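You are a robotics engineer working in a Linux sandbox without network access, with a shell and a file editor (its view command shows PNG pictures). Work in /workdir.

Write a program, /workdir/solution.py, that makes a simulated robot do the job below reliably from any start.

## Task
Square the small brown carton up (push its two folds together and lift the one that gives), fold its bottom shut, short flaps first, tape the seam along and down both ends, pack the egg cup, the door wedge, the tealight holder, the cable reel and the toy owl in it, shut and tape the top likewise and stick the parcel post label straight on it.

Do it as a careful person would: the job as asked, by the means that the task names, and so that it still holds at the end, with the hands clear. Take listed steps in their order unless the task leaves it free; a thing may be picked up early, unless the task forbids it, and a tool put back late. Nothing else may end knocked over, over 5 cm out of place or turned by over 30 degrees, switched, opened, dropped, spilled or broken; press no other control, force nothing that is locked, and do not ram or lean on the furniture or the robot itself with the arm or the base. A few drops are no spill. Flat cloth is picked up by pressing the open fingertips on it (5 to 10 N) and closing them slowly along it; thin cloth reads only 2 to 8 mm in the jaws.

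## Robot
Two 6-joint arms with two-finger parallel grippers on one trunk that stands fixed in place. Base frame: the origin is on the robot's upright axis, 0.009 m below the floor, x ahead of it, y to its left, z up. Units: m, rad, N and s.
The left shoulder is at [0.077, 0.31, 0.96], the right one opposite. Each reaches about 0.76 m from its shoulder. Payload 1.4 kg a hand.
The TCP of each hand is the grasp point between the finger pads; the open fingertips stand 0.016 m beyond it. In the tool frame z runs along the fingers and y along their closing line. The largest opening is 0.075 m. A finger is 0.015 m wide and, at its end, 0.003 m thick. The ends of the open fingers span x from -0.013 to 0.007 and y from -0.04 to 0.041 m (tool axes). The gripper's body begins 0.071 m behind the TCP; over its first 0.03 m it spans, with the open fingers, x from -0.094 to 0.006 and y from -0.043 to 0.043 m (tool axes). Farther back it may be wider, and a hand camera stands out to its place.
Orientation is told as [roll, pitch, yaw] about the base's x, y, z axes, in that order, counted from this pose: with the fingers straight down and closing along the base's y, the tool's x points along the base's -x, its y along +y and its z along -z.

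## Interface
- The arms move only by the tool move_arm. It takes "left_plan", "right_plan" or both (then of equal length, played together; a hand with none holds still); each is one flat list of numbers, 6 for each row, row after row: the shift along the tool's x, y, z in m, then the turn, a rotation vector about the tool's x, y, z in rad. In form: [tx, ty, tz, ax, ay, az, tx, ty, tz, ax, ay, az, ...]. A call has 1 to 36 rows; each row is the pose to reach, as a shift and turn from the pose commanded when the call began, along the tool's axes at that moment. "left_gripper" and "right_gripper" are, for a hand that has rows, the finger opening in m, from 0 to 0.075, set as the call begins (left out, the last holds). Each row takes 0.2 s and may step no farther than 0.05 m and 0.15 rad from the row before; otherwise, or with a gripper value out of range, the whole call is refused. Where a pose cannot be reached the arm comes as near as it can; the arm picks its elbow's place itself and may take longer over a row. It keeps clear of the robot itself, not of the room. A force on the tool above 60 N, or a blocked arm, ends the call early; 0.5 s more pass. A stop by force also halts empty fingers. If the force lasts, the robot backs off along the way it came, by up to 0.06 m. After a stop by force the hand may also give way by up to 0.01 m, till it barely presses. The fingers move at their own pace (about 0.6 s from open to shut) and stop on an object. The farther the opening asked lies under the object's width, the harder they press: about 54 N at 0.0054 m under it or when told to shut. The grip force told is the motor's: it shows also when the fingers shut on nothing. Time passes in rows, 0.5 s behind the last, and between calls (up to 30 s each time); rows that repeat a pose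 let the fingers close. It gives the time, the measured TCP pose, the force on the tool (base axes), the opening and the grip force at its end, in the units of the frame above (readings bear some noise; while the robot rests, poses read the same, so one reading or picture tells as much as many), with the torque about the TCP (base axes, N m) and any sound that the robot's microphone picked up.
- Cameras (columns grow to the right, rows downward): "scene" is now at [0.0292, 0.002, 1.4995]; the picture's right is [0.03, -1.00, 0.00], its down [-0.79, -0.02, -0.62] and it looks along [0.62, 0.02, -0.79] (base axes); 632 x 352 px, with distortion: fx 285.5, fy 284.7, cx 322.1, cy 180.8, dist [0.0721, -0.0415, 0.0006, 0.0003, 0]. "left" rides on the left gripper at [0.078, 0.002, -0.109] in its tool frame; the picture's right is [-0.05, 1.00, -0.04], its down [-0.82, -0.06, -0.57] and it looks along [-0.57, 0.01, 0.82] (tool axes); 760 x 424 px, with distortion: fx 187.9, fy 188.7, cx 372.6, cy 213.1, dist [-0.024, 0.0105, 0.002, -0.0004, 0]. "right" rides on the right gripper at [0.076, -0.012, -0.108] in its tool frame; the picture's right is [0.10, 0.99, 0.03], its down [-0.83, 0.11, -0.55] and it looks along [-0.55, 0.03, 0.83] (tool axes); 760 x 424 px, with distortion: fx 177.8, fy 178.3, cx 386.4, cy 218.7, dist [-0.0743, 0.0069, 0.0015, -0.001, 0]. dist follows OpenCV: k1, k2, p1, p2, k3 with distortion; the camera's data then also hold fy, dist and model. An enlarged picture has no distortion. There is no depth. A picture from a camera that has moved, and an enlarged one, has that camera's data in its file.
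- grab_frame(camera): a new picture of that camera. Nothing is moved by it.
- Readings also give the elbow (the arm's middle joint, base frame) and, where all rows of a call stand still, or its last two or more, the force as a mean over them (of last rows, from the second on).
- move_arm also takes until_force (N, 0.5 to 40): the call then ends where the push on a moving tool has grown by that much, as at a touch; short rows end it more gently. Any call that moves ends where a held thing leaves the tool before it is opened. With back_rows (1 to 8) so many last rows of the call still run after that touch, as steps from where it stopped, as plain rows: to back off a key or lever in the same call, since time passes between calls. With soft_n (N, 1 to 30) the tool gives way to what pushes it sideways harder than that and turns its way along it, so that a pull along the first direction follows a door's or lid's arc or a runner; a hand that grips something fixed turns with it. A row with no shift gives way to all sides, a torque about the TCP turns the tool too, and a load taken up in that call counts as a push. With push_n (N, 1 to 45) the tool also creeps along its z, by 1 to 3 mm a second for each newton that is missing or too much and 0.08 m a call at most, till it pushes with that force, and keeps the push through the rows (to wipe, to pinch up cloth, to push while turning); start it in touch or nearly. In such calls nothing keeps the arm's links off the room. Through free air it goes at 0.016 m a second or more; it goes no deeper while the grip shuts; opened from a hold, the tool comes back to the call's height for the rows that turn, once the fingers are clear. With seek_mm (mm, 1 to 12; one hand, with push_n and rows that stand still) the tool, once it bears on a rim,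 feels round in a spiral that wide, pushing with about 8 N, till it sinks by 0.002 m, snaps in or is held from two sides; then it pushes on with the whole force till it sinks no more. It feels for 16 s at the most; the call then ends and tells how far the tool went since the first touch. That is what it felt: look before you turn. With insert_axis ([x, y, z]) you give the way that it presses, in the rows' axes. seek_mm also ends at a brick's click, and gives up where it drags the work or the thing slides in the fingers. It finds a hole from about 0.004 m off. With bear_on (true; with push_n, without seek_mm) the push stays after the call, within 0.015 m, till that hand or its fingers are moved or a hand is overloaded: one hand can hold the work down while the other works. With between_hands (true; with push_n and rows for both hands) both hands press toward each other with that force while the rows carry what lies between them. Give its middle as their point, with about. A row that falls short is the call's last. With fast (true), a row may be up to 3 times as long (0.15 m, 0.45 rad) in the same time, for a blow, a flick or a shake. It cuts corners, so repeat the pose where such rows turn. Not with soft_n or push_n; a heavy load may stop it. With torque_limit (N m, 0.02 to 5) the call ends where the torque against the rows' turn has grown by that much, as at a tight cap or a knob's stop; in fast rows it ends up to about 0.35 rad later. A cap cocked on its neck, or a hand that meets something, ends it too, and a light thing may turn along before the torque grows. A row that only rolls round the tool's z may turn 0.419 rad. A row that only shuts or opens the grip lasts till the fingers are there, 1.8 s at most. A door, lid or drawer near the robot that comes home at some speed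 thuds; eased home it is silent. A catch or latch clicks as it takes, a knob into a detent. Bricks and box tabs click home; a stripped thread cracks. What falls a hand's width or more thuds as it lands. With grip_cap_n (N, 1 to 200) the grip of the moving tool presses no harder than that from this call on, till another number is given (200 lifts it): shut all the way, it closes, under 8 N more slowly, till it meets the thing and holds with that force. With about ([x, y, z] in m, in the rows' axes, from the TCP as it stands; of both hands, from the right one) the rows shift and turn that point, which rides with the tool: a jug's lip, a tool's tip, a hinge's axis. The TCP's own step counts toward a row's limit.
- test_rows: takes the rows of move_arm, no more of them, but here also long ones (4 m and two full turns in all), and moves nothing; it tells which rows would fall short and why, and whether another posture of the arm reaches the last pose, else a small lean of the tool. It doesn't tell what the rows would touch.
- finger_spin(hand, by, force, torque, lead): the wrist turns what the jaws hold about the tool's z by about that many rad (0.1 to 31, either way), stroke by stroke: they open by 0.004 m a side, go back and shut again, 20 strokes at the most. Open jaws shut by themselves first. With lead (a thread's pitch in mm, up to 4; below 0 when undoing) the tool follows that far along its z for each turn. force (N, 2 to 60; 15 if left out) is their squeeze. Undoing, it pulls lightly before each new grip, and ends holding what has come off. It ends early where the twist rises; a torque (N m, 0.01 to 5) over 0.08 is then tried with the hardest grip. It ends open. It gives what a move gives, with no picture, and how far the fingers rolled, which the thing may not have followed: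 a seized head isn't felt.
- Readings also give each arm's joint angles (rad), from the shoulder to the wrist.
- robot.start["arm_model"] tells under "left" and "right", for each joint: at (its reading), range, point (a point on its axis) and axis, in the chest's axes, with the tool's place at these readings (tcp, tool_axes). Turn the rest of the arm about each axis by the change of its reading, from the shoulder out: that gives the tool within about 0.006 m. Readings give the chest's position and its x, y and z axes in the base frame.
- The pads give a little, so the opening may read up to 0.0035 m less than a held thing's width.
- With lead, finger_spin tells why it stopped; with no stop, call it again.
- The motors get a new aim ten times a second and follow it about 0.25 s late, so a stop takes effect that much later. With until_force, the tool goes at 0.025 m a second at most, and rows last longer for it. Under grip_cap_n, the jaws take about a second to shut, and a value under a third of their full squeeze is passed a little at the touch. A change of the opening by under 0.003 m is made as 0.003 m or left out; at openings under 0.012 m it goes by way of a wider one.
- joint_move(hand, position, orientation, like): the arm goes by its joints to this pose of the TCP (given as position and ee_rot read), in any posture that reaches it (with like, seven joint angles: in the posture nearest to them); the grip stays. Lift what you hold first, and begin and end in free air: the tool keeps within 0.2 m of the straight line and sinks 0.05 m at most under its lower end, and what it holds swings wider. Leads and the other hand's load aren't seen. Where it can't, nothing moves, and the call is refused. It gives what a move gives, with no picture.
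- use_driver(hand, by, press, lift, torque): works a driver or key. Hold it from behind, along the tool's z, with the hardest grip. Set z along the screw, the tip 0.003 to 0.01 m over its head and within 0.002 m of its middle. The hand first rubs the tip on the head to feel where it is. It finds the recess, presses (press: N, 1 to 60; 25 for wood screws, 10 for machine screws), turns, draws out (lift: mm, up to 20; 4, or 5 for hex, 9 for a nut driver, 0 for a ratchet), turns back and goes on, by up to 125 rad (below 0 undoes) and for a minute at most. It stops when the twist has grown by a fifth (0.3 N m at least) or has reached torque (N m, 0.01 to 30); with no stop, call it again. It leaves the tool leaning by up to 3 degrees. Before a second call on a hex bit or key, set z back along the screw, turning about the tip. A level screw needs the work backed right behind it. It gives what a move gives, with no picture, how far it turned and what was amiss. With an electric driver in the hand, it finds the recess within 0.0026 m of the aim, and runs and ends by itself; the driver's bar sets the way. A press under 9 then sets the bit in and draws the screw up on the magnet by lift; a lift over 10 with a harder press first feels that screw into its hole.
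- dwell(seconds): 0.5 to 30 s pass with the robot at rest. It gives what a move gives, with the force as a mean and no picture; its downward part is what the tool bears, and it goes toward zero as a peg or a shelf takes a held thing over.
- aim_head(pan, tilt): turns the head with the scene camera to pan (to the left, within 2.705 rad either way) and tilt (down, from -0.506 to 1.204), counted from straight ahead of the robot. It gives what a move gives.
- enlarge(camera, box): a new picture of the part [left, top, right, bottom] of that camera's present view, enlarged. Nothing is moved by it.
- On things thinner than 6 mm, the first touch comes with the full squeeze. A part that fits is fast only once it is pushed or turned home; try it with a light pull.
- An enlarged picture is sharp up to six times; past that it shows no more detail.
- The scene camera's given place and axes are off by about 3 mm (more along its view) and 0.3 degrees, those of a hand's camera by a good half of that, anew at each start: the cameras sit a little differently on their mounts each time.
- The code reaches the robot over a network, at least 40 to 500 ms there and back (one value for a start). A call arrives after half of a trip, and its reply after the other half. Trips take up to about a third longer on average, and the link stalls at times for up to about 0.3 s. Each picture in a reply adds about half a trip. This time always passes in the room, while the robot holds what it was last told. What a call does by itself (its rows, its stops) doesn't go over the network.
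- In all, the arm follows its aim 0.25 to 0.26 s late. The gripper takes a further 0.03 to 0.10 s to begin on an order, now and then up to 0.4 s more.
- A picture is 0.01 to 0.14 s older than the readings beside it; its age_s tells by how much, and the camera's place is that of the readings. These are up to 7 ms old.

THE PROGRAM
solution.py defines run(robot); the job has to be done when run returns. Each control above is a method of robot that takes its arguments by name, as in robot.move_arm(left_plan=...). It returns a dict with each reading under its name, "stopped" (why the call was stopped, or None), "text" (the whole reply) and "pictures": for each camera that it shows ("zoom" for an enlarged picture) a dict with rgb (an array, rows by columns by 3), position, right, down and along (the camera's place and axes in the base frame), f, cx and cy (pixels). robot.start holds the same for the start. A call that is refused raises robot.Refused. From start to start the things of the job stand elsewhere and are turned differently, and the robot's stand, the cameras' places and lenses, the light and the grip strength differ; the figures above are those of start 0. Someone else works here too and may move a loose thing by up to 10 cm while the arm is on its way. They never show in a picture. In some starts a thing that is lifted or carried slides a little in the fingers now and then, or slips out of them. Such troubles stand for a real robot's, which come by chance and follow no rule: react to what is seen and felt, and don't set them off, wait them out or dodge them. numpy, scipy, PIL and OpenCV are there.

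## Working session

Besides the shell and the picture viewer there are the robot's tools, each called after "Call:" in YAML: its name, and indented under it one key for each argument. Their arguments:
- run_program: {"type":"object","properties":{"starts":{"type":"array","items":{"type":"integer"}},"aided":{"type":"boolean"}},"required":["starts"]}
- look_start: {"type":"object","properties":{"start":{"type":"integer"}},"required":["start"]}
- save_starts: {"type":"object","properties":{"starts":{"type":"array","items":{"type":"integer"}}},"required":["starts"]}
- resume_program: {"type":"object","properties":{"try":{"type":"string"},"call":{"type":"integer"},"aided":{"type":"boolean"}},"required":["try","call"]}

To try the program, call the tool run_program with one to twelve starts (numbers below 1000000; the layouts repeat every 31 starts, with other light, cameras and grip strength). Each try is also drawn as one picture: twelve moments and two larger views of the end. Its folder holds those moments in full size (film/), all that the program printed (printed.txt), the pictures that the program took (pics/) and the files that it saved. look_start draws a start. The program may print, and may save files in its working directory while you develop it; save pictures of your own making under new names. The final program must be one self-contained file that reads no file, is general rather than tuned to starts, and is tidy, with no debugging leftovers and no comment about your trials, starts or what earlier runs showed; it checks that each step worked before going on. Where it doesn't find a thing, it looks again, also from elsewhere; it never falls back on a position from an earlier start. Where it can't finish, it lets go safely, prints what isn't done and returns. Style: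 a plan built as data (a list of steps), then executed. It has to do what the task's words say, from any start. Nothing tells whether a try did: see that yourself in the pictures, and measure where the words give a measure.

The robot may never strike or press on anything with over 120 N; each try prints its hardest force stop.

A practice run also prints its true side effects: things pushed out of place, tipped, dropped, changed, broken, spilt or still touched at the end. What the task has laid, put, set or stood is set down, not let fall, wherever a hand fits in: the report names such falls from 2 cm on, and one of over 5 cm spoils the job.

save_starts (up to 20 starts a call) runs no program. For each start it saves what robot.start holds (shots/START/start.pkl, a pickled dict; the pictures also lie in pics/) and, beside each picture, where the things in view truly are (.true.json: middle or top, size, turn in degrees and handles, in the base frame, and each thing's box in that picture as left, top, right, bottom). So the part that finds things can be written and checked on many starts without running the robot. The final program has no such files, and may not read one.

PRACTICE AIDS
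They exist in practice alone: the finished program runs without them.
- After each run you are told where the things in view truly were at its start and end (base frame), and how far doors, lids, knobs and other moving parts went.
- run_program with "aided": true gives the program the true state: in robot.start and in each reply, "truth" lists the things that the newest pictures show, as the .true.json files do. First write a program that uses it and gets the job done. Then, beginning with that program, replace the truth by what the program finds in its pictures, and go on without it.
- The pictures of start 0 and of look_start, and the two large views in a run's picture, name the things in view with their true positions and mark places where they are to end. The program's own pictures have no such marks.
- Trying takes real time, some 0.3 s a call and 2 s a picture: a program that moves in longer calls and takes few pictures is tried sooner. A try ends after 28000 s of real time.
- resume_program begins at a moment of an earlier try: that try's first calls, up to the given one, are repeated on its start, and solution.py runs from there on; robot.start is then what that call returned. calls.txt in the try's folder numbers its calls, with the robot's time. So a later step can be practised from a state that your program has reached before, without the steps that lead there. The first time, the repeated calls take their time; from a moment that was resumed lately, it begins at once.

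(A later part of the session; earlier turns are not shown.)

```bash
cd /workdir && cat src/tape.py src/carry.py
```

```text
from carry import *  # LOCAL

# ---------------------------------------------------------------- taping

ROLLER, ROLLER_RADIUS = vec(0.235, -0.033, 0), 0.0125


def carrying(lean, roll=0, side=-1):
    """The hand on the gun's handle, with its camera toward the roller (side 1) or away from it."""
    return Pose([0.037 + 0.007 * side, 0, -0.006 * abs(math.cos(roll * DEG))], rot(AHEAD, roll * DEG) @ axes(leaning(AHEAD, lean * DEG), side * AHEAD))


TAPING = carrying(5, 0, 1)


def take_gun(bench, grasp):
    take_up(bench, 'right', 'tape gun', bench.find_gun, lambda gun: gun * grasp, 0.032 if abs(grasp.R[2, 1]) > 0.7 else 0.023, 200)


def gun_grasps(rig, gun):
    """The cost and best grasp for each way of holding the gun; the hand may come rolled, as the handle settles square in the jaws."""
    options = {(lean, face + roll, side): abs(lean - 10) / 100 + abs(roll) / 25
               for lean in range(-35, 46, 10) for face, most in ((0, 32), (90, 22), (180, 32), (270, 22))
               for side in (1, -1) for roll in np.linspace(-most, most, 9)}
    costs = rate(rig, 'right', options, lambda *o: [before(gun * carrying(*o), gap) for gap in (0, 0.07)], 0.05,
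                 [gun_boxes(gun)[1:] + rig.obstacles['table']] * 2, ('tape gun', 'table', 'arm')).reshape(-1, 9)
    return costs.min(1), [list(options)[9 * k + best] for k, best in enumerate(costs.argmin(1))]


def gun_stop(bench, gun):
    """A free place in easy reach for the gun, lying like this."""
    middle = np.r_[gun.at(0.07, 0, 0)[:2], bench.level]
    spot = bench.free_spot(vec(0.42, -0.52), 0.06, 0.13, ['tape gun'], gun.at(GUN_BALLS[::2, :3]) - middle)
    return gun.moved(np.r_[spot - middle[:2], 0])


def drag_gun(bench):
    """Drags the gun by its roller to where its handle can be taken."""
    rig, gun = bench.rig, bench.gun
    back = -heading(bearing(gun.R[:, 0]))
    stops = {turn: gun_stop(bench, gun.turned(UP, turn * DEG)) for turn in range(-75, 76, 25)}
    costs = {turn: gun_grasps(rig, stop)[0].min() + abs(turn) / 50 for turn, stop in stops.items()}

    def poses(turn, tilt, roll, side):
        start = Pose(gun.at(ROLLER) + 0.008 * UP, rot(back, roll * DEG) @ axes(leaning(back, tilt * DEG), side * back))
        end = stops[turn] * gun.inv() * start
        return [start.back(0.06), start, end, end, end.back(0.06)]

    options = {(turn, tilt, roll, side): cost + abs(tilt) / 100 + abs(roll) / 25
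               for turn, cost in costs.items() for tilt in range(-15, 80, 15) for roll in range(-30, 31, 15) for side in (1, -1)}
    best, cost = choose(rig, 'right', options, poses, 0.075, [gun_boxes(gun)[:2] + rig.obstacles['table']] * 2 + [()] * 3, ('tape gun', 'table', 'arm'))
    require(cost < UNREACHED, 'the tape gun lies out of reach')
    way = poses(*best)
    rig.travel('right', way[0], 0.075)
    bench.gun = stops[best[0]]
    rig.obstacles['tape gun'] = gun_boxes(bench.gun)
    lead(rig, 'right', way, 0.075, 200)


def lies_at(gun, place):
    return norm(gun.p - place.p) < 0.025 and gun.angle_to(place) < 10 * DEG


def move_gun(bench, place):
    """Lays the gun at this place; where one grasp does not suit both ends, it is laid down and taken anew on the way."""
    rig = bench.rig
    for _ in range(6):
        if lies_at(bench.find_gun(), place):
            return
        if gun_grasps(rig, bench.gun)[0].min() > 8 - 12 * rig.whim * rig.random.random():
            drag_gun(bench)
            continue
        stops, rated = [], []
        firm = (level_pose(0, 0, bench.level, yaw * DEG) * lying for yaw in range(0, 360, 30) for lying in GUN_SIDES[:3])
        for more in ([bench.gun, place], (gun_stop(bench, gun) for gun in firm)):
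            stops += more
            rated += [gun_grasps(rig, stop) for stop in stops[len(rated):]]
            costs = np.array([cost for cost, _ in rated])
            legs = (costs[:, None] + costs).min(-1) + 2
            if legs[0, 1] < 5.5:
                break
        onward = np.where(np.arange(len(stops)) == 1, 0, np.minimum(legs[:, 1], (legs + legs[:, 1]).min(1)))
        stop = 1 + (legs[0] + onward)[1:].argmin()
        hold = (costs[0] + costs[stop]).argmin()
        log('choose move_gun', stop, stops[stop], vec(*rated[0][1][hold]), vec(*rated[stop][1][hold]).tolist(), '%.2f' % (legs[0, stop] - 3), np.round([costs[0, hold], legs[0, 1], onward[stop]], 1))  # DEV
        take_gun(bench, carrying(*rated[0][1][hold]))
        lay_down(bench, 'right', stops[stop] * carrying(*rated[stop][1][hold]))
        bench.gun = stops[stop]  # DEV
        rig.park()
    raise Failed('the tape gun does not stay where it is laid')


def gun_place(bench, grasps, left_limit):
    """A place for the gun, right of this limit, where the hand can take it in these grasps; gives its cost too."""
    def place(x, y, yaw):
        return level_pose(x, y, bench.level + GUN_HEIGHT, yaw * DEG)

    def unfit(gun):
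        inset = bench.table.local(gun.at([(0.057, 0, 0), (0.129, 0.0265, 0), (0.15, 0, 0)]))[:, :2].min()
        leftmost = max(box.corners()[:, 1].max() for box in gun_boxes(gun))
        return 20 * shortfall(inset, 0.075) + 10 * shortfall(left_limit - leftmost, 0.09) + abs(bearing(gun.R[:, 0]) + 2) / 10

    options = itertools.product(np.arange(0.28, 0.6, 0.02), np.arange(-0.76, -0.48, 0.02), range(-130, -40, 8))
    best, cost = choose(bench.rig, 'right', {option: unfit(place(*option)) for option in options},
                        lambda *o: [(place(*o) * grasp).moved(z * UP) for grasp in grasps for z in (0, 0.07)],
                        0.05, None, ('tape gun', 'table', 'carton', 'arm'))
    return place(*best), cost


def lay_gun_aside(bench):
    """Clears the flat carton's right fold, if possible with the gun lying ready for taping."""
    bench.squaring_place = squaring_place(bench)
    limit = min(fold.at(right_fold(0))[1] for fold in (left_fold(bench), bench.squaring_place))
    place, cost = gun_place(bench, [TAPING, carrying(15)], limit)
    bench.gun_rest = place if cost < 1.5 else None
    move_gun(bench, bench.gun_rest or gun_place(bench, [carrying(25)], limit)[0])


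def lay_gun_ready(bench):
    bench.gun_rest = bench.gun_rest or gun_place(bench, [TAPING, carrying(15)], bench.packing_spot[1] - 0.12)[0]
    move_gun(bench, bench.gun_rest)


def put_gun_back(bench):
    rig = bench.rig
    rig.obstacles['its place'] = gun_boxes(bench.gun_home)
    spot = bench.free_spot(bench.carton.pose.p, 0.16, 0.11, ['carton'])
    del rig.obstacles['its place']
    set_carton(bench, spot, bearing(bench.carton.pose.R[:, 0]))
    rig.park()
    move_gun(bench, bench.gun_home)


def present_grasp(bench):
    """How the gun sits in the jaws. If it has swung far, the table is to straighten it as it is laid back."""
    bench.confirm_load('right')
    hand, bench.rig.held['right'] = bench.rig.pose('right'), None
    grasp = see_grasp(bench.rig.look('right'), bench.view_of(hand.at(0.13, 0, 0), 0.42), bench.level, hand, TAPING)
    bench.hold('right', 'tape gun', bench.gun * grasp)
    bench.taken['right'] = bench.gun * Pose(grasp.p, TAPING.toward(grasp, 0.4).R)
    require(grasp.angle_to(TAPING) < 10 * DEG and norm(grasp.p - TAPING.p) < 0.018, 'the tape gun has slid in the hand')
    return grasp


def holding_shut(lid, height, force, turn, tilt):
    """The left hand with a fingertip on each long flap."""
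    toward = rot(UP, turn * DEG) @ lid.R[:, 0]
    return Aim(fingertips(lid.at(-0.068, 0, height), leaning(toward, tilt * DEG), -toward), -force * UP)


def rolling(lid, grasp, along, height, lean, push=0.0, press=0.0):
    """The right hand with the roller's axle at this place over the seam. The wrist's play draws it aside as it presses."""
    way, across = -lid.R[:, 0], lid.R[:, 1]
    x = rot(-across, lean * DEG) @ -UP
    R = np.column_stack([x, np.cross(x, across), -across])
    gun = Pose(lid.at(along, 0.003 + press / 1000, height) - R @ ROLLER, R)
    return Aim(gun * grasp, push * way - press * UP, grasp.local(ROLLER))


def follow_lid(bench, lid):
    """Sees where the carton, held shut, has been pushed to; its lid should be about here."""
    carton = bench.carton.folded(dict.fromkeys(range(4), 90))
    carton = carton.at(lid * carton.lid().inv() * carton.pose)
    seen, share = fit_carton(bench.view_of(carton.pose.p, 0.42), bench.level, carton)
    log('held', np.round(lid.local(seen.lid().at([(-.11, 0, 0), (.11, 0, 0)])).ravel() * 1000), '%.2f' % share)  # DEV
    bench.expect(carton.at(seen.pose) if share > 0.4 else carton, bench.shapes[-1])
    return bench.carton.lid()


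def press_shut(bench, hold):
    rig, carton, lid = bench.rig, bench.carton, bench.carton.lid()
    stages = [(0.045, 0), (0.03, 10), (0.002, 18), (0.002, 25)] if carton.flaps[1, NEAR] < 80 * DEG else [(0.002, 0), (0.002, 23)]
    rig.move({'left': [holding_shut(lid, *stage, *hold) for stage in stages]}, step=0.01, rest=1)
    state(bench, ('holding', np.round(lid.local(rig.pose('left').at(TIP)), 4)))  # DEV
    require(lid.local(rig.pose('left').at(TIP))[2] < 0.025, 'the flaps do not go down')


def half_raised(bench):
    """The hand with the gun halfway between lying and taping, low over the table and well inside its edge."""
    hand = (bench.gun_rest * TAPING).toward(rolling(bench.carton.lid(), TAPING, 0.2, 0, -25), 0.4)
    roller = bench.table.local(hand.at(TAPING.local(ROLLER)))
    return hand.moved(bench.table.R @ vec(np.clip(0.13 - roller[0], 0, 0.13), 0, 0.065 - roller[2]))


def lay_strip(bench):
    """The left hand holds the flaps shut while the gun rolls up the right end and along the seam, past its middle."""
    rig, lid = bench.rig, bench.carton.lid()
    wall, corner, push = Carton.LENGTH / 2 + Carton.BOARD + ROLLER_RADIUS, 0.103, 6.5
    hold, _ = choose(rig, 'left', {(turn, tilt): turn / 60 + (tilt - 40) ** 2 / 200 for turn in (0, 10, 20, 30) for tilt in range(35, 66, 5)},
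                     lambda *o: [holding_shut(lid, height, 0, *o) for height in (0.075, 0)], 0.06, None, ('carton', 'arm'))
    bring(rig, {'left': holding_shut(lid, 0.075, 0, *hold), 'right': rolling(lid, TAPING, wall + 0.025, -0.032, -25)}, {'left': 0.06, 'right': None})
    bench.confirm_carton()
    grasp = present_grasp(bench)
    press_shut(bench, hold)
    lid, held = follow_lid(bench, lid), rig.aim['left']

    def roll(*stages):
        """Gives where the roller gets to. The left hand takes up most of its push."""
        aims = [rolling(lid * Pose(bench.lane * LEFT), grasp, *stage) for stage in stages]
        rig.move({'right': aims, 'left': [Aim(held, held.force - aim.force * (0.65, 0.65, 0)) for aim in aims]}, step=0.008, turn=0.06, rest=2)
        state(bench, np.round(lid.local((rig.pose('right') * grasp.inv()).at(ROLLER)), 4))  # DEV
        return lid.local(rig.pose('right').at(grasp.local(ROLLER)))

    for stages in ([(wall, -0.034, -25), (wall, -0.034, -25, push)], [(wall, -0.06, -25, push)]):
        lid = lid * Pose(np.clip(roll(*stages)[0] - wall, -0.02, 0.01) * AHEAD)
    roll((wall, -0.006, -25, push), (wall - 0.003, 0.006, -25, 3), (wall - 0.01, 0.02, -20), (corner, 0.02, -10))
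    felt, lid = lid, follow_lid(bench, lid)
    corner -= np.clip(felt.local(lid.p)[0] - 0.005, 0, 0.012) + 0.001 * bench.attempt
    for _ in range(3):
        along, _, height = roll((corner, 0.016, -5), (corner, ROLLER_RADIUS, 0), (corner, ROLLER_RADIUS, 0, 1, push + 1.5))
        require(height > -0.01, 'the roller has slipped off the edge')
        aside = see_ribbon(bench.view_of(lid.at(corner, 0, 0), 0.2), bench.level, lid * Pose([along, 0, 2 * ROLLER_RADIUS]))
        log('aside %.0f lane %.0f' % (1000 * aside, 1000 * bench.lane))  # DEV
        bench.lane = np.clip(bench.lane - 0.8 * aside, -0.02, 0.02)
        if abs(aside) < 0.006:
            break
    roll((-0.03, ROLLER_RADIUS, 0, 1, push + 1.5))
    roll((-0.03, 0.03, -5), (-0.01, 0.145, -25))
    rig.move({'left': [eased(held), eased(held, 0.07)]}, step=0.012)


def tape_end(bench):
    """Tapes the right end and its half of the seam, and looks at the strip from the head and the right hand."""
    rig = bench.rig
    rig.park()
    lay_gun_ready(bench)
    set_carton(bench, bench.spot, ACROSS, 0.035)
    rig.park()
    take_gun(bench, TAPING)
    rig.travel('right', half_raised(bench))
    lay_strip(bench)
    rig.travel('right', half_raised(bench))
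    lay_down(bench, 'right', bench.gun_rest * TAPING)
    rig.park()
    carton = bench.find_carton()
    lid = carton.lid()
    require(taped(bench.view, bench.level, lid, np.outer(np.linspace(-0.005, 0.105, 12), AHEAD)).all(), 'the tape has not stuck all along the seam')
    end = vec(*[(Carton.LENGTH / 2 + Carton.BOARD, 0, -z) for z in (0.013, 0.021, 0.029, 0.037)])
    close = bench.hand_view('right', lid.at(np.vstack([end + y * LEFT for y in (-0.07, -0.02, 0, 0.02, 0.07)])), unit(lid.R[:, 0] + UP), carton.panels())
    rig.park()
    require(taped(close, bench.level, lid, end).all(), 'the tape has not stuck to the end')
from fold import *  # LOCAL

# ---------------------------------------------------------------- taking things up and laying them down


def before(pose, gap):
    """Where the open fingers come to a pose from: from above, or from the side if one of them goes under the thing."""
    return pose.back(gap) if abs(pose.R[2, 1]) > 0.7 else pose.moved(gap * UP)


def opening_for(pose, width):
    return min(0.075, width + 0.033 - 0.017 * pose.R[2, 1] ** 2)


def take_up(bench, hand, name, find, grip, width, squeeze):
    """Comes over a thing, looks once more from there, and lifts it. grip(thing) is the hand's pose on what find() gave."""
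    rig, pose = bench.rig, grip(find())
    opening = opening_for(pose, width)
    rig.travel(hand, before(pose, 0.07), opening)
    planned, pose = pose, grip(find(hand))
    log('hover', name, np.round((pose.p - planned.p) * 1000), '%.1f' % (pose.angle_to(planned) / DEG))  # DEV
    require(max(norm(pose.p - planned.p), 0.06 * pose.angle_to(planned)) < 0.02 + 0.008 * bench.attempt, 'the %s has been moved' % name)
    rig.move({hand: before(pose, 0.04)}, step=0.015)
    rig.true_up(hand)
    rig.move({hand: pose.moved(-0.004 * UP)}, step=0.012, rest=1)
    rig.grip(hand, 0, 7, grip_cap_n=squeeze)
    log('take', hand, name, rig.width(hand), '%.4f' % width, np.round((rig.pose(hand).p - pose.p) * 1000))  # DEV
    if not 0.5 * width < rig.width(hand) < width + 0.015:
        rig.grip(hand, opening)
        raise Failed('the %s is not in the hand' % name)
    bench.hold(hand, name, pose)
    rig.move({hand: pose.moved(0.07 * UP)}, step=0.015, rest=1)


def lay_down(bench, hand, pose):
    """Sets what the hand holds down on the table, with the hand in this pose."""
    rig = bench.rig
    rig.travel(hand, pose.moved(0.05 * UP))
    bench.confirm_load(hand)
    rig.move({hand: pose.moved(-0.003 * UP)}, step=0.008, rest=1)
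    bench.let_go(hand, pose)
    rig.move({hand: pose.moved(-0.002 * UP)}, rest=2)
    rig.grip(hand, opening_for(pose, rig.width(hand)))
    rig.move({hand: before(pose, 0.075)}, step=0.015)
```

```bash
cd /workdir && grep -n "see_item" src/fake.py | cut -c1-200
```

```text
42:stub('see_carton',lambda b,*a: b.shapes[0]); stub('see_gun',lambda b,*a: b.gun); stub('see_item',lambda b,v,l,n,f: b.items[n])
```

```bash
cd /workdir && sed -i 's/lambda b,v,l,n,f: b.items/lambda b,v,l,n,*f: b.items/' src/fake.py && time CL=3 LIM=8 ./dry 0 19 23 29 5 17 24 30 25 16 2>&1 | tail -40 | cut -c1-170; for s in 0 5 16 19 23 25 30; do grep -a "choose lay_strip" tmp/fake$s/log.txt | head -1; done
```

```text
0 sim 2272 s, cpu 45 s 
  gun_place r [0.5, -0.56, -98.0] 3.84 [0.5 0.5 0.4 1.1] 
  fold the short bottom: steer 8.9 l 0,0,0,2,2,19,38 r 1,0,1,0,1,2,10
19 sim 2234 s, cpu 44 s 
  fold the short bottom: steer 8.7 l 0,0,0,1,2,13,38 r 1,0,0,0,1,4,10
23
29 sim 2019 s, cpu 43 s 
  fold the long top: steer 9.3 l 8,8,8,8,8,8,8,1,1,1,1,1,1,4 r 0,0,0,1,1,0,0,0,0,0,0,0,0,0
5
17
24
30
25 sim 2166 s, cpu 43 s 
  fold the short bottom: steer 8.9 l 0,0,0,2,2,14,38 r 1,0,1,0,1,4,10
16 sim 2226 s, cpu 47 s 
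  gun_place r [0.48, -0.58, -98.0] 4.89 [0.9 0.9 0.2 0.6]
choose lay_strip l [20, 50] 0.89 
choose lay_strip l [10, 45] 0.43 
choose lay_strip l [10, 45] 0.40 
choose lay_strip l [30, 45] 0.75 
choose lay_strip l [10, 45] 0.29 
choose lay_strip l [20, 50] 0.83 
choose lay_strip l [10, 45] 0.29 
real	3m53.796s
user	7m10.316s
sys	0m21.482s
```

```bash
cd /workdir && ./mk final && wc solution.py && grep -n "log(\|state(\|compare(\|DEV\|open(\|pickle\|truth" solution.py | grep -v "rlog\|np.log" | head; sed -n 1,22p solution.py; cat > tmp/unused.py <<'E'
import ast,builtins,collections,symtable
s=open('/workdir/solution.py').read(); t=ast.parse(s)
loads=collections.Counter(n.id for n in ast.walk(t) if isinstance(n,ast.Name) and isinstance(n.ctx,ast.Load))
attrs=collections.Counter(n.attr for n in ast.walk(t) if isinstance(n,ast.Attribute) and isinstance(n.ctx,ast.Load))
st=symtable.symtable(s,'s','exec')
top={x.get_name() for x in st.get_symbols() if x.is_assigned() or x.is_imported() or x.is_namespace()}
print('unused top',[n for n in top if not loads[n]])
def walk(tb):
    for x in tb.get_symbols():
        if x.is_global() and x.is_referenced() and x.get_name() not in top and not hasattr(builtins,x.get_name()): print('undefined',x.get_name(),tb.get_name())
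        if tb.get_type()=='function' and x.is_local() and not x.is_referenced() and x.get_name() not in('_','.0','self') and not any(x.get_name() in [f.get_name() for f in c.get_symbols() if f.is_free()] for c in tb.get_children()): print('unused local',x.get_name(),tb.get_name())
        if tb.get_type()=='class' and x.is_local() and not attrs[x.get_name()] and not x.get_name().startswith('__') and not x.is_referenced(): print('unused member',x.get_name(),tb.get_name())
    for c in tb.get_children(): walk(c)
walk(st)
print('stored attrs never read',{n.attr for n in ast.walk(t) if isinstance(n,ast.Attribute) and isinstance(n.ctx,ast.Store) and not attrs[n.attr]})
print('longest',sorted(map(len,s.split('\n')))[-12:], sum(len(l)>140 for l in s.split('\n')))
E
python3 tmp/unused.py
```

```text
  2542  16172 127869 solution.py
"""Squares a flat carton up, shuts and tapes its bottom, packs it, shuts and tapes its top and labels it."""
import copy
import itertools
import math

import cv2
import numpy as np
from scipy.optimize import least_squares, minimize
from scipy.spatial.transform import Rotation

# ---------------------------------------------------------------- geometry

AHEAD, LEFT, UP = np.eye(3)
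R_DOWN = np.diag([-1.0, 1.0, -1.0])
DEG = math.pi / 180
HANDS = ('left', 'right')
OTHER = {'left': 'right', 'right': 'left'}


class Failed(Exception):
    """A step could not be done."""

unused top ['run', 'LABEL_WIDTH', 'copy']
unused local rest move
unused local level table_colour
unused local level fit_outline
unused local boxes fit_outline
unused local boxes residuals
unused local view patches
unused local height patches
unused local least patches
unused local most patches
unused local radius ring
unused local z ring
unused local y see_table
unused local level search_carton
unused local colour see_item
unused local middle see_tray
unused local outline see_tray
unused local y see_ribbon
unused local z all_turns
unused local middles strain
unused local scenes steer
unused local ignore free_spot
unused local shape free_spot
unused local gap let_off
unused local height shove
unused local side shove
unused local options lead_by_flap
unused local scenes lead_by_flap
unused local side lay_over
unused local slants squaring_place
unused local fold lambda
unused local slant lambda
unused local against touch_folds
unused local way genexpr
unused local dip slide
unused local beside slide
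unused local carried slide
unused local holds slide
unused local o lambda
unused local slant lambda
unused local index crease
unused local pinch poses
unused local o lambda
unused local unfit gun_place
unused local o lambda
unused local hold press_shut
unused local o lambda
unused local name grip_yaws
unused local tilt grip_for_packing
unused local hold pass_over
unused local grips pass_over
stored attrs never read set()
longest [146, 147, 148, 149, 149, 151, 151, 151, 152, 153, 155, 157] 25
```

```bash
cd /workdir && grep -n "LABEL_WIDTH\|\bcopy\b" src/*.py | cut -c1-160; grep -n "def table_colour" -A8 src/see.py; ls runs | tail -3
```

```text
src/dev.py:32:    rec['offset'] = {h: self.offset[h].copy() for h in HANDS}
src/fake.py:2:import sys,os,runpy,pickle,glob,time,copy
src/find.py:323:LABEL_LENGTH, LABEL_WIDTH, FEEDER_HEIGHT = 0.114, 0.076, 0.075
src/kin.py:1:import copy
src/tools.py:20:        o=im.copy()
src/tools.py:74:    im=v.rgb.copy() if im is None else im
101:def table_colour(view, level):
102-    points = np.array([(x, y, level) for x in np.arange(0.36, 0.9, 0.015) for y in np.arange(-0.8, 0.4, 0.015)])
103-    points = points[view.shows(points) & ~hidden(view, points)]
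104-    for colours in (sample(view.rgb, view.project(points)) if len(points) else view.rgb[0, :1], view.rgb[::8, ::8].reshape(-1, 3)):
105-        colours = colours + 1.0
106-        paleness = colours.min(1) / colours.max(1)
107-        if (paleness > 0.65).sum() > 30:
108-            break
109-    colours = colours[paleness >= min(0.75, np.percentile(paleness, 90))]
070_start50
070_start54
070_start58
```

```bash
cd /workdir && sed -i '1{/^import copy/d}' src/kin.py && sed -i 's/LABEL_LENGTH, LABEL_WIDTH, FEEDER_HEIGHT = 0.114, 0.076, 0.075/LABEL_LENGTH, FEEDER_HEIGHT = 0.114, 0.075/' src/find.py && ./mk final && python3 tmp/unused.py | grep -v "unused local"; sed -n 1,8p solution.py; cp solution.py old/final_071.py
```

```text
unused top ['run']
stored attrs never read set()
longest [146, 147, 148, 149, 149, 151, 151, 151, 152, 153, 155, 157] 25
"""Squares a flat carton up, shuts and tapes its bottom, packs it, shuts and tapes its top and labels it."""
import itertools
import math

import cv2
import numpy as np
from scipy.optimize import least_squares, minimize
from scipy.spatial.transform import Rotation
```

Call:
run_program:
  starts: [1000,1001,1002,1003,1004,1005,1006,1007,1008,1009,1010,1011]

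```text
start 1000: the program ran to its end; ended at 2368 s after 797 calls; force stops 0; side effects: none; picture: runs/071_start1000/film.png
truly, at the start (base frame, m): small brown carton middle [0.455, -0.203, 0.751], turned -89.0 degrees; egg cup middle [0.54, 0.042, 0.775], turned -149.0 degrees; small brown carton inside top [0.41, -0.204, 0.828], turned -89.0 degrees; door wedge middle [0.689, 0.049, 0.769], turned 43.0 degrees; tealight holder middle [0.614, 0.083, 0.769], turned -68.0 degrees; cable reel middle [0.612, 0.005, 0.765], turned -78.0 degrees; toy owl middle [0.552, 0.098, 0.773], turned -97.0 degrees; parcel post label middle [0.671, -0.143, 0.825], turned -96.0 degrees; small brown carton left bottom flap middle [0.369, -0.169, 0.758], turned to 0.0 degrees (shut 90.0, open 0.0); small brown carton front bottom flap middle [0.366, -0.204, 0.751], turned to 0.0 degrees (shut 90.0, open 0.0); small brown carton left wall middle [0.454, -0.168, 0.758], turned to 2.0 degrees (shut 90.0, open 0.0); small brown carton back bottom flap middle [0.368, -0.354, 0.76], turned to 0.0 degrees (shut 90.0, open 0.0); small brown carton back wall middle [0.457, -0.353, 0.76], turned to 178.0 degrees (shut 90.0, open 0.0); small brown carton left top flap middle [0.539, -0.166, 0.758], turned to 0.0 degrees (shut 90.0, open 0.0); small brown carton front top flap middle [0.544, -0.201, 0.751], turned to 0.0 degrees (shut 90.0, open 0.0); small brown carton back top flap middle [0.546, -0.351, 0.76], turned to 0.0 degrees (shut 90.0, open 0.0)
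truly, at the end (base frame, m): small brown carton middle [0.459, -0.189, 0.802], turned -92.0 degrees; parcel post label middle [0.345, -0.193, 0.855], turned 178.0 degrees; small brown carton right wall middle [0.378, -0.298, 0.802], turned to 90.6 degrees (shut 90.0, open 0.0); small brown carton right top flap middle [0.38, -0.259, 0.849], turned to 90.0 degrees (shut 90.0, open 0.0); blue tape gun middle [0.454, -0.585, 0.778], turned -15.0 degrees; small brown carton back top flap middle [0.344, -0.183, 0.852], turned to 90.3 degrees (shut 90.0, open 0.0); small brown carton back wall middle [0.306, -0.182, 0.802], turned to 89.4 degrees (shut 90.0, open 0.0)
truly, parts that move: small brown carton left bottom flap turns from 90 (shut) to 0 (open) degrees: 0 at the start, -0.7 to 152.7 on the way, 89.7 at the end; small brown carton front bottom flap turns from 90 (shut) to 0 (open) degrees: 0 at the start, -0.9 to 90.4 on the way, 90 at the end; small brown carton left wall turns from 90 (shut) to 0 (open) degrees: 2 at the start, 2 to 135 on the way, 90.6 at the end; small brown carton back bottom flap turns from 90 (shut) to 0 (open) degrees: 0 at the start, -15.9 to 90.5 on the way, 90 at the end; small brown carton back wall turns from 90 (shut) to 0 (open) degrees: 178 at the start, 45 to 178 on the way, 89.4 at the end; small brown carton left top flap turns from 90 (shut) to 0 (open) degrees: 0 at the start, -1.5 to 140.4 on the way, 90 at the end; small brown carton front top flap turns from 90 (shut) to 0 (open) degrees: 0 at the start, -1.3 to 90.3 on the way, 89.8 at the end; small brown carton back top flap turns from 90 (shut) to 0 (open) degrees: 0 at the start, -20.5 to 90.4 on the way, 90.3 at the end
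pack the door wedge: the door wedge has been moved
The parcel is packed, taped and labelled.

start 1001: the program ran to its end; ended at 2629 s after 888 calls; force stops 0; side effects: order tray was pushed out of place; picture: runs/071_start1001/film.png
truly, at the start (base frame, m): small brown carton middle [0.377, -0.269, 0.735], turned -77.0 degrees; egg cup middle [0.506, 0.015, 0.759], turned 179.0 degrees; small brown carton inside top [0.334, -0.279, 0.812], turned -77.0 degrees; door wedge middle [0.578, -0.016, 0.754], turned 75.0 degrees; tealight holder middle [0.408, -0.077, 0.753], turned -83.0 degrees; cable reel middle [0.503, -0.077, 0.75], turned -20.0 degrees; toy owl middle [0.398, -0.005, 0.756], turned 76.0 degrees; parcel post label middle [0.628, -0.236, 0.809], turned -86.0 degrees; small brown carton left bottom flap middle [0.286, -0.254, 0.742], turned to 0.0 degrees (shut 90.0, open 0.0); small brown carton front bottom flap middle [0.29, -0.289, 0.735], turned to 0.0 degrees (shut 90.0, open 0.0); small brown carton left wall middle [0.369, -0.235, 0.742], turned to 2.0 degrees (shut 90.0, open 0.0); small brown carton back bottom flap middle [0.323, -0.435, 0.744], turned to 0.0 degrees (shut 90.0, open 0.0); small brown carton left top flap middle [0.452, -0.216, 0.742], turned to 0.0 degrees (shut 90.0, open 0.0); small brown carton back wall middle [0.41, -0.416, 0.744], turned to 178.0 degrees (shut 90.0, open 0.0); small brown carton front top flap middle [0.464, -0.25, 0.735], turned to 0.0 degrees (shut 90.0, open 0.0); small brown carton back top flap middle [0.496, -0.396, 0.744], turned to 0.0 degrees (shut 90.0, open 0.0)
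truly, at the end (base frame, m): small brown carton middle [0.459, -0.275, 0.786], turned -89.0 degrees; small brown carton inside top [0.383, -0.277, 0.741], turned -89.0 degrees; toy owl middle [0.346, -0.309, 0.758], turned -74.0 degrees; parcel post label middle [0.351, -0.282, 0.839], turned 1.0 degrees; small brown carton right top flap middle [0.384, -0.351, 0.833], turned to 90.0 degrees (shut 90.0, open 0.0); small brown carton right wall middle [0.385, -0.39, 0.786], turned to 89.4 degrees (shut 90.0, open 0.0); small brown carton back top flap middle [0.344, -0.279, 0.836], turned to 90.3 degrees (shut 90.0, open 0.0); small brown carton back wall middle [0.306, -0.28, 0.786], turned to 90.6 degrees (shut 90.0, open 0.0); small brown carton front top flap middle [0.421, -0.276, 0.837], turned to 89.7 degrees (shut 90.0, open 0.0)
truly, parts that move: small brown carton left bottom flap turns from 90 (shut) to 0 (open) degrees: 0 at the start, -1.6 to 144.5 on the way, 89.7 at the end; small brown carton front bottom flap turns from 90 (shut) to 0 (open) degrees: 0 at the start, -0.3 to 90.4 on the way, 90 at the end; small brown carton left wall turns from 90 (shut) to 0 (open) degrees: 2 at the start, 2 to 135 on the way, 89.4 at the end; small brown carton back bottom flap turns from 90 (shut) to 0 (open) degrees: 0 at the start, -15 to 90.5 on the way, 90 at the end; small brown carton left top flap turns from 90 (shut) to 0 (open) degrees: 0 at the start, -1.5 to 138.2 on the way, 90 at the end; small brown carton back wall turns from 90 (shut) to 0 (open) degrees: 178 at the start, 45 to 178 on the way, 90.6 at the end; small brown carton front top flap turns from 90 (shut) to 0 (open) degrees: 0 at the start, -0.7 to 90.5 on the way, 89.7 at the end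; small brown carton back top flap turns from 90 (shut) to 0 (open) degrees: 0 at the start, -16.7 to 90.6 on the way, 90.3 at the end
tape the bottom seam from the other end: the tape has not stuck to the end
pack the door wedge: the door wedge has slipped out of the hand
pack the door wedge: the door wedge has slipped out of the hand
pack the door wedge: the door wedge has slipped out of the hand
pack the door wedge: the door wedge has slipped out of the hand
The parcel is packed, taped and labelled.

start 1002: the program ran to its end; ended at 2426 s after 739 calls; force stops 0; side effects: none; picture: runs/071_start1002/film.png
truly, at the start (base frame, m): small brown carton middle [0.395, -0.265, 0.738], turned -105.0 degrees; egg cup middle [0.377, 0.096, 0.759], turned 172.0 degrees; small brown carton inside top [0.352, -0.254, 0.814], turned -105.0 degrees; door wedge middle [0.533, 0.141, 0.756], turned 92.0 degrees; tealight holder middle [0.451, 0.164, 0.755], turned -132.0 degrees; cable reel middle [0.442, 0.072, 0.752], turned 114.0 degrees; toy owl middle [0.388, 0.149, 0.76], turned -179.0 degrees; parcel post label middle [0.674, -0.197, 0.811], turned -82.0 degrees; small brown carton left bottom flap middle [0.322, -0.21, 0.744], turned to 0.0 degrees (shut 90.0, open 0.0); small brown carton front bottom flap middle [0.309, -0.243, 0.738], turned to 0.0 degrees (shut 90.0, open 0.0); small brown carton left wall middle [0.404, -0.231, 0.744], turned to 2.0 degrees (shut 90.0, open 0.0); small brown carton back bottom flap middle [0.271, -0.388, 0.747], turned to 0.0 degrees (shut 90.0, open 0.0); small brown carton back wall middle [0.357, -0.41, 0.747], turned to 178.0 degrees (shut 90.0, open 0.0); small brown carton right bottom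 flap middle [0.266, -0.423, 0.74], turned to -0.0 degrees (shut 90.0, open 0.0); small brown carton left top flap middle [0.486, -0.253, 0.744], turned to 0.0 degrees (shut 90.0, open 0.0); small brown carton front top flap middle [0.481, -0.288, 0.738], turned to 0.0 degrees (shut 90.0, open 0.0)
truly, at the end (base frame, m): small brown carton middle [0.432, -0.193, 0.788], turned -86.0 degrees; tealight holder middle [0.385, -0.249, 0.759], turned 110.0 degrees; cable reel middle [0.375, -0.139, 0.756], turned 165.0 degrees; toy owl middle [0.319, -0.22, 0.761], turned 36.0 degrees; parcel post label middle [0.319, -0.2, 0.841], turned 5.0 degrees; small brown carton right top flap middle [0.361, -0.27, 0.835], turned to 90.0 degrees (shut 90.0, open 0.0); small brown carton right wall middle [0.363, -0.308, 0.788], turned to 90.6 degrees (shut 90.0, open 0.0); small brown carton back top flap middle [0.317, -0.198, 0.839], turned to 90.3 degrees (shut 90.0, open 0.0); small brown carton back wall middle [0.279, -0.201, 0.788], turned to 89.4 degrees (shut 90.0, open 0.0)
truly, parts that move: small brown carton left bottom flap turns from 90 (shut) to 0 (open) degrees: 0 at the start, -0.1 to 152.6 on the way, 89.7 at the end; small brown carton front bottom flap turns from 90 (shut) to 0 (open) degrees: 0 at the start, -1.7 to 90.9 on the way, 90 at the end; small brown carton left wall turns from 90 (shut) to 0 (open) degrees: 2 at the start, 2 to 135 on the way, 90.6 at the end; small brown carton back bottom flap turns from 90 (shut) to 0 (open) degrees: 0 at the start, -15.4 to 90.9 on the way, 90 at the end; small brown carton back wall turns from 90 (shut) to 0 (open) degrees: 178 at the start, 45 to 178 on the way, 89.4 at the end; small brown carton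 right bottom flap turns from 90 (shut) to 0 (open) degrees: -0 at the start, -0.1 to 155.1 on the way, 89.7 at the end; small brown carton left top flap turns from 90 (shut) to 0 (open) degrees: 0 at the start, -1.5 to 138.3 on the way, 90 at the end; small brown carton front top flap turns from 90 (shut) to 0 (open) degrees: 0 at the start, -1.5 to 90.3 on the way, 90.2 at the end
pack the tealight holder: the tealight holder has been moved
The parcel is packed, taped and labelled.

start 1003: the program ran to its end; ended at 1768 s after 620 calls; force stops 0; side effects: none; picture: runs/071_start1003/film.png
truly, at the start (base frame, m): egg cup middle [0.414, 0.143, 0.756], turned 169.0 degrees; small brown carton inside top [0.421, -0.063, 0.809], turned -101.0 degrees; door wedge middle [0.536, 0.224, 0.751], turned 139.0 degrees; tealight holder middle [0.433, 0.234, 0.751], turned -77.0 degrees; cable reel middle [0.49, 0.175, 0.748], turned 95.0 degrees; toy owl middle [0.382, 0.203, 0.753], turned 17.0 degrees; parcel post label middle [0.712, 0.034, 0.806], turned -88.0 degrees; small brown carton front bottom flap middle [0.378, -0.054, 0.732], turned to 0.0 degrees (shut 90.0, open 0.0); small brown carton left bottom flap middle [0.388, -0.02, 0.739], turned to 0.0 degrees (shut 90.0, open 0.0); small brown carton back bottom flap middle [0.348, -0.201, 0.741], turned to 0.0 degrees (shut 90.0, open 0.0); small brown carton left wall middle [0.472, -0.037, 0.739], turned to 2.0 degrees (shut 90.0, open 0.0); small brown carton back wall middle [0.435, -0.218, 0.741], turned to 178.0 degrees (shut 90.0, open 0.0); order tray middle [0.463, 0.199, 0.738], turned 124.0 degrees; small brown carton left top flap middle [0.555, -0.054, 0.739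], turned to 0.0 degrees (shut 90.0, open 0.0); small brown carton front top flap middle [0.552, -0.089, 0.732], turned to 0.0 degrees (shut 90.0, open 0.0); small brown carton back top flap middle [0.522, -0.236, 0.741], turned to 0.0 degrees (shut 90.0, open 0.0)
truly, at the end (base frame, m): small brown carton middle [0.356, -0.241, 0.783], turned 109.0 degrees; egg cup middle [0.484, -0.212, 0.756], turned 136.0 degrees; small brown carton inside top [0.429, -0.217, 0.738], turned 109.0 degrees; door wedge middle [0.505, -0.27, 0.754], turned 106.0 degrees; tealight holder middle [0.434, 0.24, 0.751], turned -77.0 degrees; cable reel middle [0.49, 0.18, 0.748], turned 94.0 degrees; toy owl middle [0.382, 0.209, 0.753], turned 16.0 degrees; parcel post label middle [0.712, 0.034, 0.806], turned -88.0 degrees; small brown carton front top flap middle [0.356, -0.241, 0.872], turned to -0.0 degrees (shut 90.0, open 0.0); small brown carton left top flap middle [0.465, -0.326, 0.868], turned to 0.3 degrees (shut 90.0, open 0.0)
truly, parts that move: small brown carton front bottom flap turns from 90 (shut) to 0 (open) degrees: 0 at the start, -3.2 to 90.4 on the way, 90.1 at the end; small brown carton left bottom flap turns from 90 (shut) to 0 (open) degrees: 0 at the start, 0 to 162.8 on the way, 89.8 at the end; small brown carton back bottom flap turns from 90 (shut) to 0 (open) degrees: 0 at the start, -17.9 to 90.6 on the way, 90.1 at the end; small brown carton left wall turns from 90 (shut) to 0 (open) degrees: 2 at the start, 2 to 135 on the way, 92.4 at the end; small brown carton back wall turns from 90 (shut) to 0 (open) degrees: 178 at the start, 45 to 178 on the way, 87.6 at the end; small brown carton left top flap turns from 90 (shut) to 0 (open) degrees: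 0 at the start, -2.2 to 2.1 on the way, 0.3 at the end; small brown carton front top flap turns from 90 (shut) to 0 (open) degrees: 0 at the start, 0 to 1.9 on the way, -0 at the end; small brown carton back top flap turns from 90 (shut) to 0 (open) degrees: 0 at the start, -15.6 to 19.8 on the way, 6.1 at the end
pack the door wedge: the door wedge is not in the hand
pack the door wedge: the move was stopped: stopped in row 5 (right hand): the held thing left the tool; the commanded pose is now the measured one
pack the door wedge: the door wedge has been moved
pack the door wedge: the door wedge is not in the hand
pack the door wedge: the right arm finds no free way
pack the door wedge: the door wedge has been moved
pack the door wedge: the door wedge is not in the hand
pack the door wedge: the door wedge has been moved
pack the door wedge: the door wedge is not to be seen
pack the door wedge: the door wedge is not in the hand
Not done: pack the door wedge; pack the tealight holder; pack the cable reel; pack the toy owl; fold the short top flaps; fold the long top flaps; tape the top seam from one end; turn the carton end for end; tape the top seam from the other end; stick the label on; put the tape gun back.

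start 1004: the program ran to its end; ended at 2684 s after 815 calls; force stops 0; side effects: none; picture: runs/071_start1004/film.png
truly, at the start (base frame, m): small brown carton middle [0.482, -0.196, 0.734], turned -92.0 degrees; egg cup middle [0.453, 0.039, 0.757], turned 60.0 degrees; small brown carton inside top [0.437, -0.195, 0.811], turned -92.0 degrees; door wedge middle [0.616, 0.042, 0.752], turned -98.0 degrees; tealight holder middle [0.532, 0.125, 0.752], turned 60.0 degrees; cable reel middle [0.513, 0.06, 0.749], turned 42.0 degrees; toy owl middle [0.471, 0.114, 0.756], turned -12.0 degrees; parcel post label middle [0.728, -0.091, 0.808], turned -84.0 degrees; small brown carton front bottom flap middle [0.393, -0.193, 0.734], turned to 0.0 degrees (shut 90.0, open 0.0); small brown carton left bottom flap middle [0.398, -0.158, 0.741], turned to 0.0 degrees (shut 90.0, open 0.0); small brown carton back bottom flap middle [0.386, -0.342, 0.744], turned to 0.0 degrees (shut 90.0, open 0.0); small brown carton left wall middle [0.483, -0.161, 0.741], turned to 2.0 degrees (shut 90.0, open 0.0); small brown carton back wall middle [0.475, -0.346, 0.744], turned to 178.0 degrees (shut 90.0, open 0.0); small brown carton left top flap middle [0.568, -0.165, 0.741], turned to 0.0 degrees (shut 90.0, open 0.0); small brown carton front top flap middle [0.57, -0.2, 0.734], turned to 0.0 degrees (shut 90.0, open 0.0); small brown carton back top flap middle [0.564, -0.35, 0.744], turned to 0.0 degrees (shut 90.0, open 0.0)
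truly, at the end (base frame, m): small brown carton middle [0.492, -0.196, 0.785], turned -89.0 degrees; small brown carton inside top [0.416, -0.198, 0.741], turned -89.0 degrees; toy owl middle [0.383, -0.238, 0.759], turned 24.0 degrees; parcel post label middle [0.386, -0.204, 0.838], turned 2.0 degrees; small brown carton right wall middle [0.418, -0.308, 0.785], turned to 91.1 degrees (shut 90.0, open 0.0); small brown carton right top flap middle [0.418, -0.27, 0.832], turned to 90.0 degrees (shut 90.0, open 0.0)
truly, parts that move: small brown carton front bottom flap turns from 90 (shut) to 0 (open) degrees: 0 at the start, -1.9 to 90.5 on the way, 90 at the end; small brown carton left bottom flap turns from 90 (shut) to 0 (open) degrees: 0 at the start, -0.4 to 154 on the way, 89.7 at the end; small brown carton back bottom flap turns from 90 (shut) to 0 (open) degrees: 0 at the start, -17.3 to 90.6 on the way, 90 at the end; small brown carton left wall turns from 90 (shut) to 0 (open) degrees: 2 at the start, 2 to 135 on the way, 91.1 at the end; small brown carton back wall turns from 90 (shut) to 0 (open) degrees: 178 at the start, 45 to 178 on the way, 88.9 at the end; small brown carton left top flap turns from 90 (shut) to 0 (open) degrees: 0 at the start, -1.5 to 142.6 on the way, 90 at the end; small brown carton front top flap turns from 90 (shut) to 0 (open) degrees: 0 at the start, -1.2 to 90.3 on the way, 90.2 at the end; small brown carton back top flap turns from 90 (shut) to 0 (open) degrees: 0 at the start, -15.9 to 90.4 on the way, 90.3 at the end
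fold the short bottom flaps: the left arm finds no free way
pack the door wedge: the move was stopped: stopped in row 5 (left hand): the held thing left the tool; the commanded pose is now the measured one
pack the door wedge: the door wedge has been moved
The parcel is packed, taped and labelled.

start 1005: the program ran to its end; ended at 2463 s after 817 calls; force stops 0; side effects: none; picture: runs/071_start1005/film.png
truly, at the start (base frame, m): small brown carton middle [0.377, -0.102, 0.737], turned -86.0 degrees; egg cup middle [0.586, 0.361, 0.762], turned 87.0 degrees; small brown carton inside top [0.332, -0.105, 0.814], turned -86.0 degrees; door wedge middle [0.439, 0.267, 0.755], turned 123.0 degrees; tealight holder middle [0.505, 0.32, 0.756], turned -143.0 degrees; cable reel middle [0.549, 0.245, 0.752], turned -110.0 degrees; toy owl middle [0.602, 0.27, 0.759], turned -86.0 degrees; parcel post label middle [0.614, -0.002, 0.811], turned -97.0 degrees; small brown carton left bottom flap middle [0.29, -0.073, 0.744], turned to 0.0 degrees (shut 90.0, open 0.0); small brown carton front bottom flap middle [0.288, -0.108, 0.737], turned to 0.0 degrees (shut 90.0, open 0.0); small brown carton left wall middle [0.374, -0.067, 0.744], turned to 2.0 degrees (shut 90.0, open 0.0); small brown carton left top flap middle [0.459, -0.06, 0.744], turned to 0.0 degrees (shut 90.0, open 0.0); small brown carton back bottom flap middle [0.3, -0.258, 0.746], turned to 0.0 degrees (shut 90.0, open 0.0); small brown carton front top flap middle [0.466, -0.095, 0.737], turned to 0.0 degrees (shut 90.0, open 0.0); small brown carton back wall middle [0.388, -0.251, 0.746], turned to 178.0 degrees (shut 90.0, open 0.0); small brown carton back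 top flap middle [0.477, -0.244, 0.746], turned to 0.0 degrees (shut 90.0, open 0.0)
truly, at the end (base frame, m): small brown carton middle [0.451, -0.18, 0.788], turned -84.0 degrees; small brown carton inside top [0.374, -0.188, 0.743], turned -84.0 degrees; parcel post label middle [0.343, -0.195, 0.841], turned -174.0 degrees; small brown carton right top flap middle [0.382, -0.261, 0.835], turned to 90.0 degrees (shut 90.0, open 0.0); small brown carton right wall middle [0.385, -0.299, 0.788], turned to 90.1 degrees (shut 90.0, open 0.0); small brown carton back wall middle [0.298, -0.195, 0.788], turned to 89.9 degrees (shut 90.0, open 0.0); small brown carton back top flap middle [0.336, -0.191, 0.838], turned to 90.3 degrees (shut 90.0, open 0.0)
truly, parts that move: small brown carton left bottom flap turns from 90 (shut) to 0 (open) degrees: 0 at the start, 0 to 160.4 on the way, 89.7 at the end; small brown carton front bottom flap turns from 90 (shut) to 0 (open) degrees: 0 at the start, -1.5 to 90.7 on the way, 90 at the end; small brown carton left wall turns from 90 (shut) to 0 (open) degrees: 2 at the start, 2 to 135 on the way, 90.1 at the end; small brown carton left top flap turns from 90 (shut) to 0 (open) degrees: 0 at the start, -1.5 to 138.7 on the way, 90 at the end; small brown carton back bottom flap turns from 90 (shut) to 0 (open) degrees: 0 at the start, -11.9 to 90.9 on the way, 90 at the end; small brown carton front top flap turns from 90 (shut) to 0 (open) degrees: 0 at the start, -0.6 to 90.3 on the way, 90.2 at the end; small brown carton back wall turns from 90 (shut) to 0 (open) degrees: 178 at the start, 45 to 178 on the way, 89.9 at the end; small brown carton back top flap turns from 90 (shut) to 0 (open) degrees: 0 at the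 start, -11.4 to 90.4 on the way, 90.3 at the end
pack the cable reel: the cable reel is not in the hand
The parcel is packed, taped and labelled.

start 1006: the program ran to its end; ended at 2775 s after 893 calls; force stops 0; side effects: none; picture: runs/071_start1006/film.png
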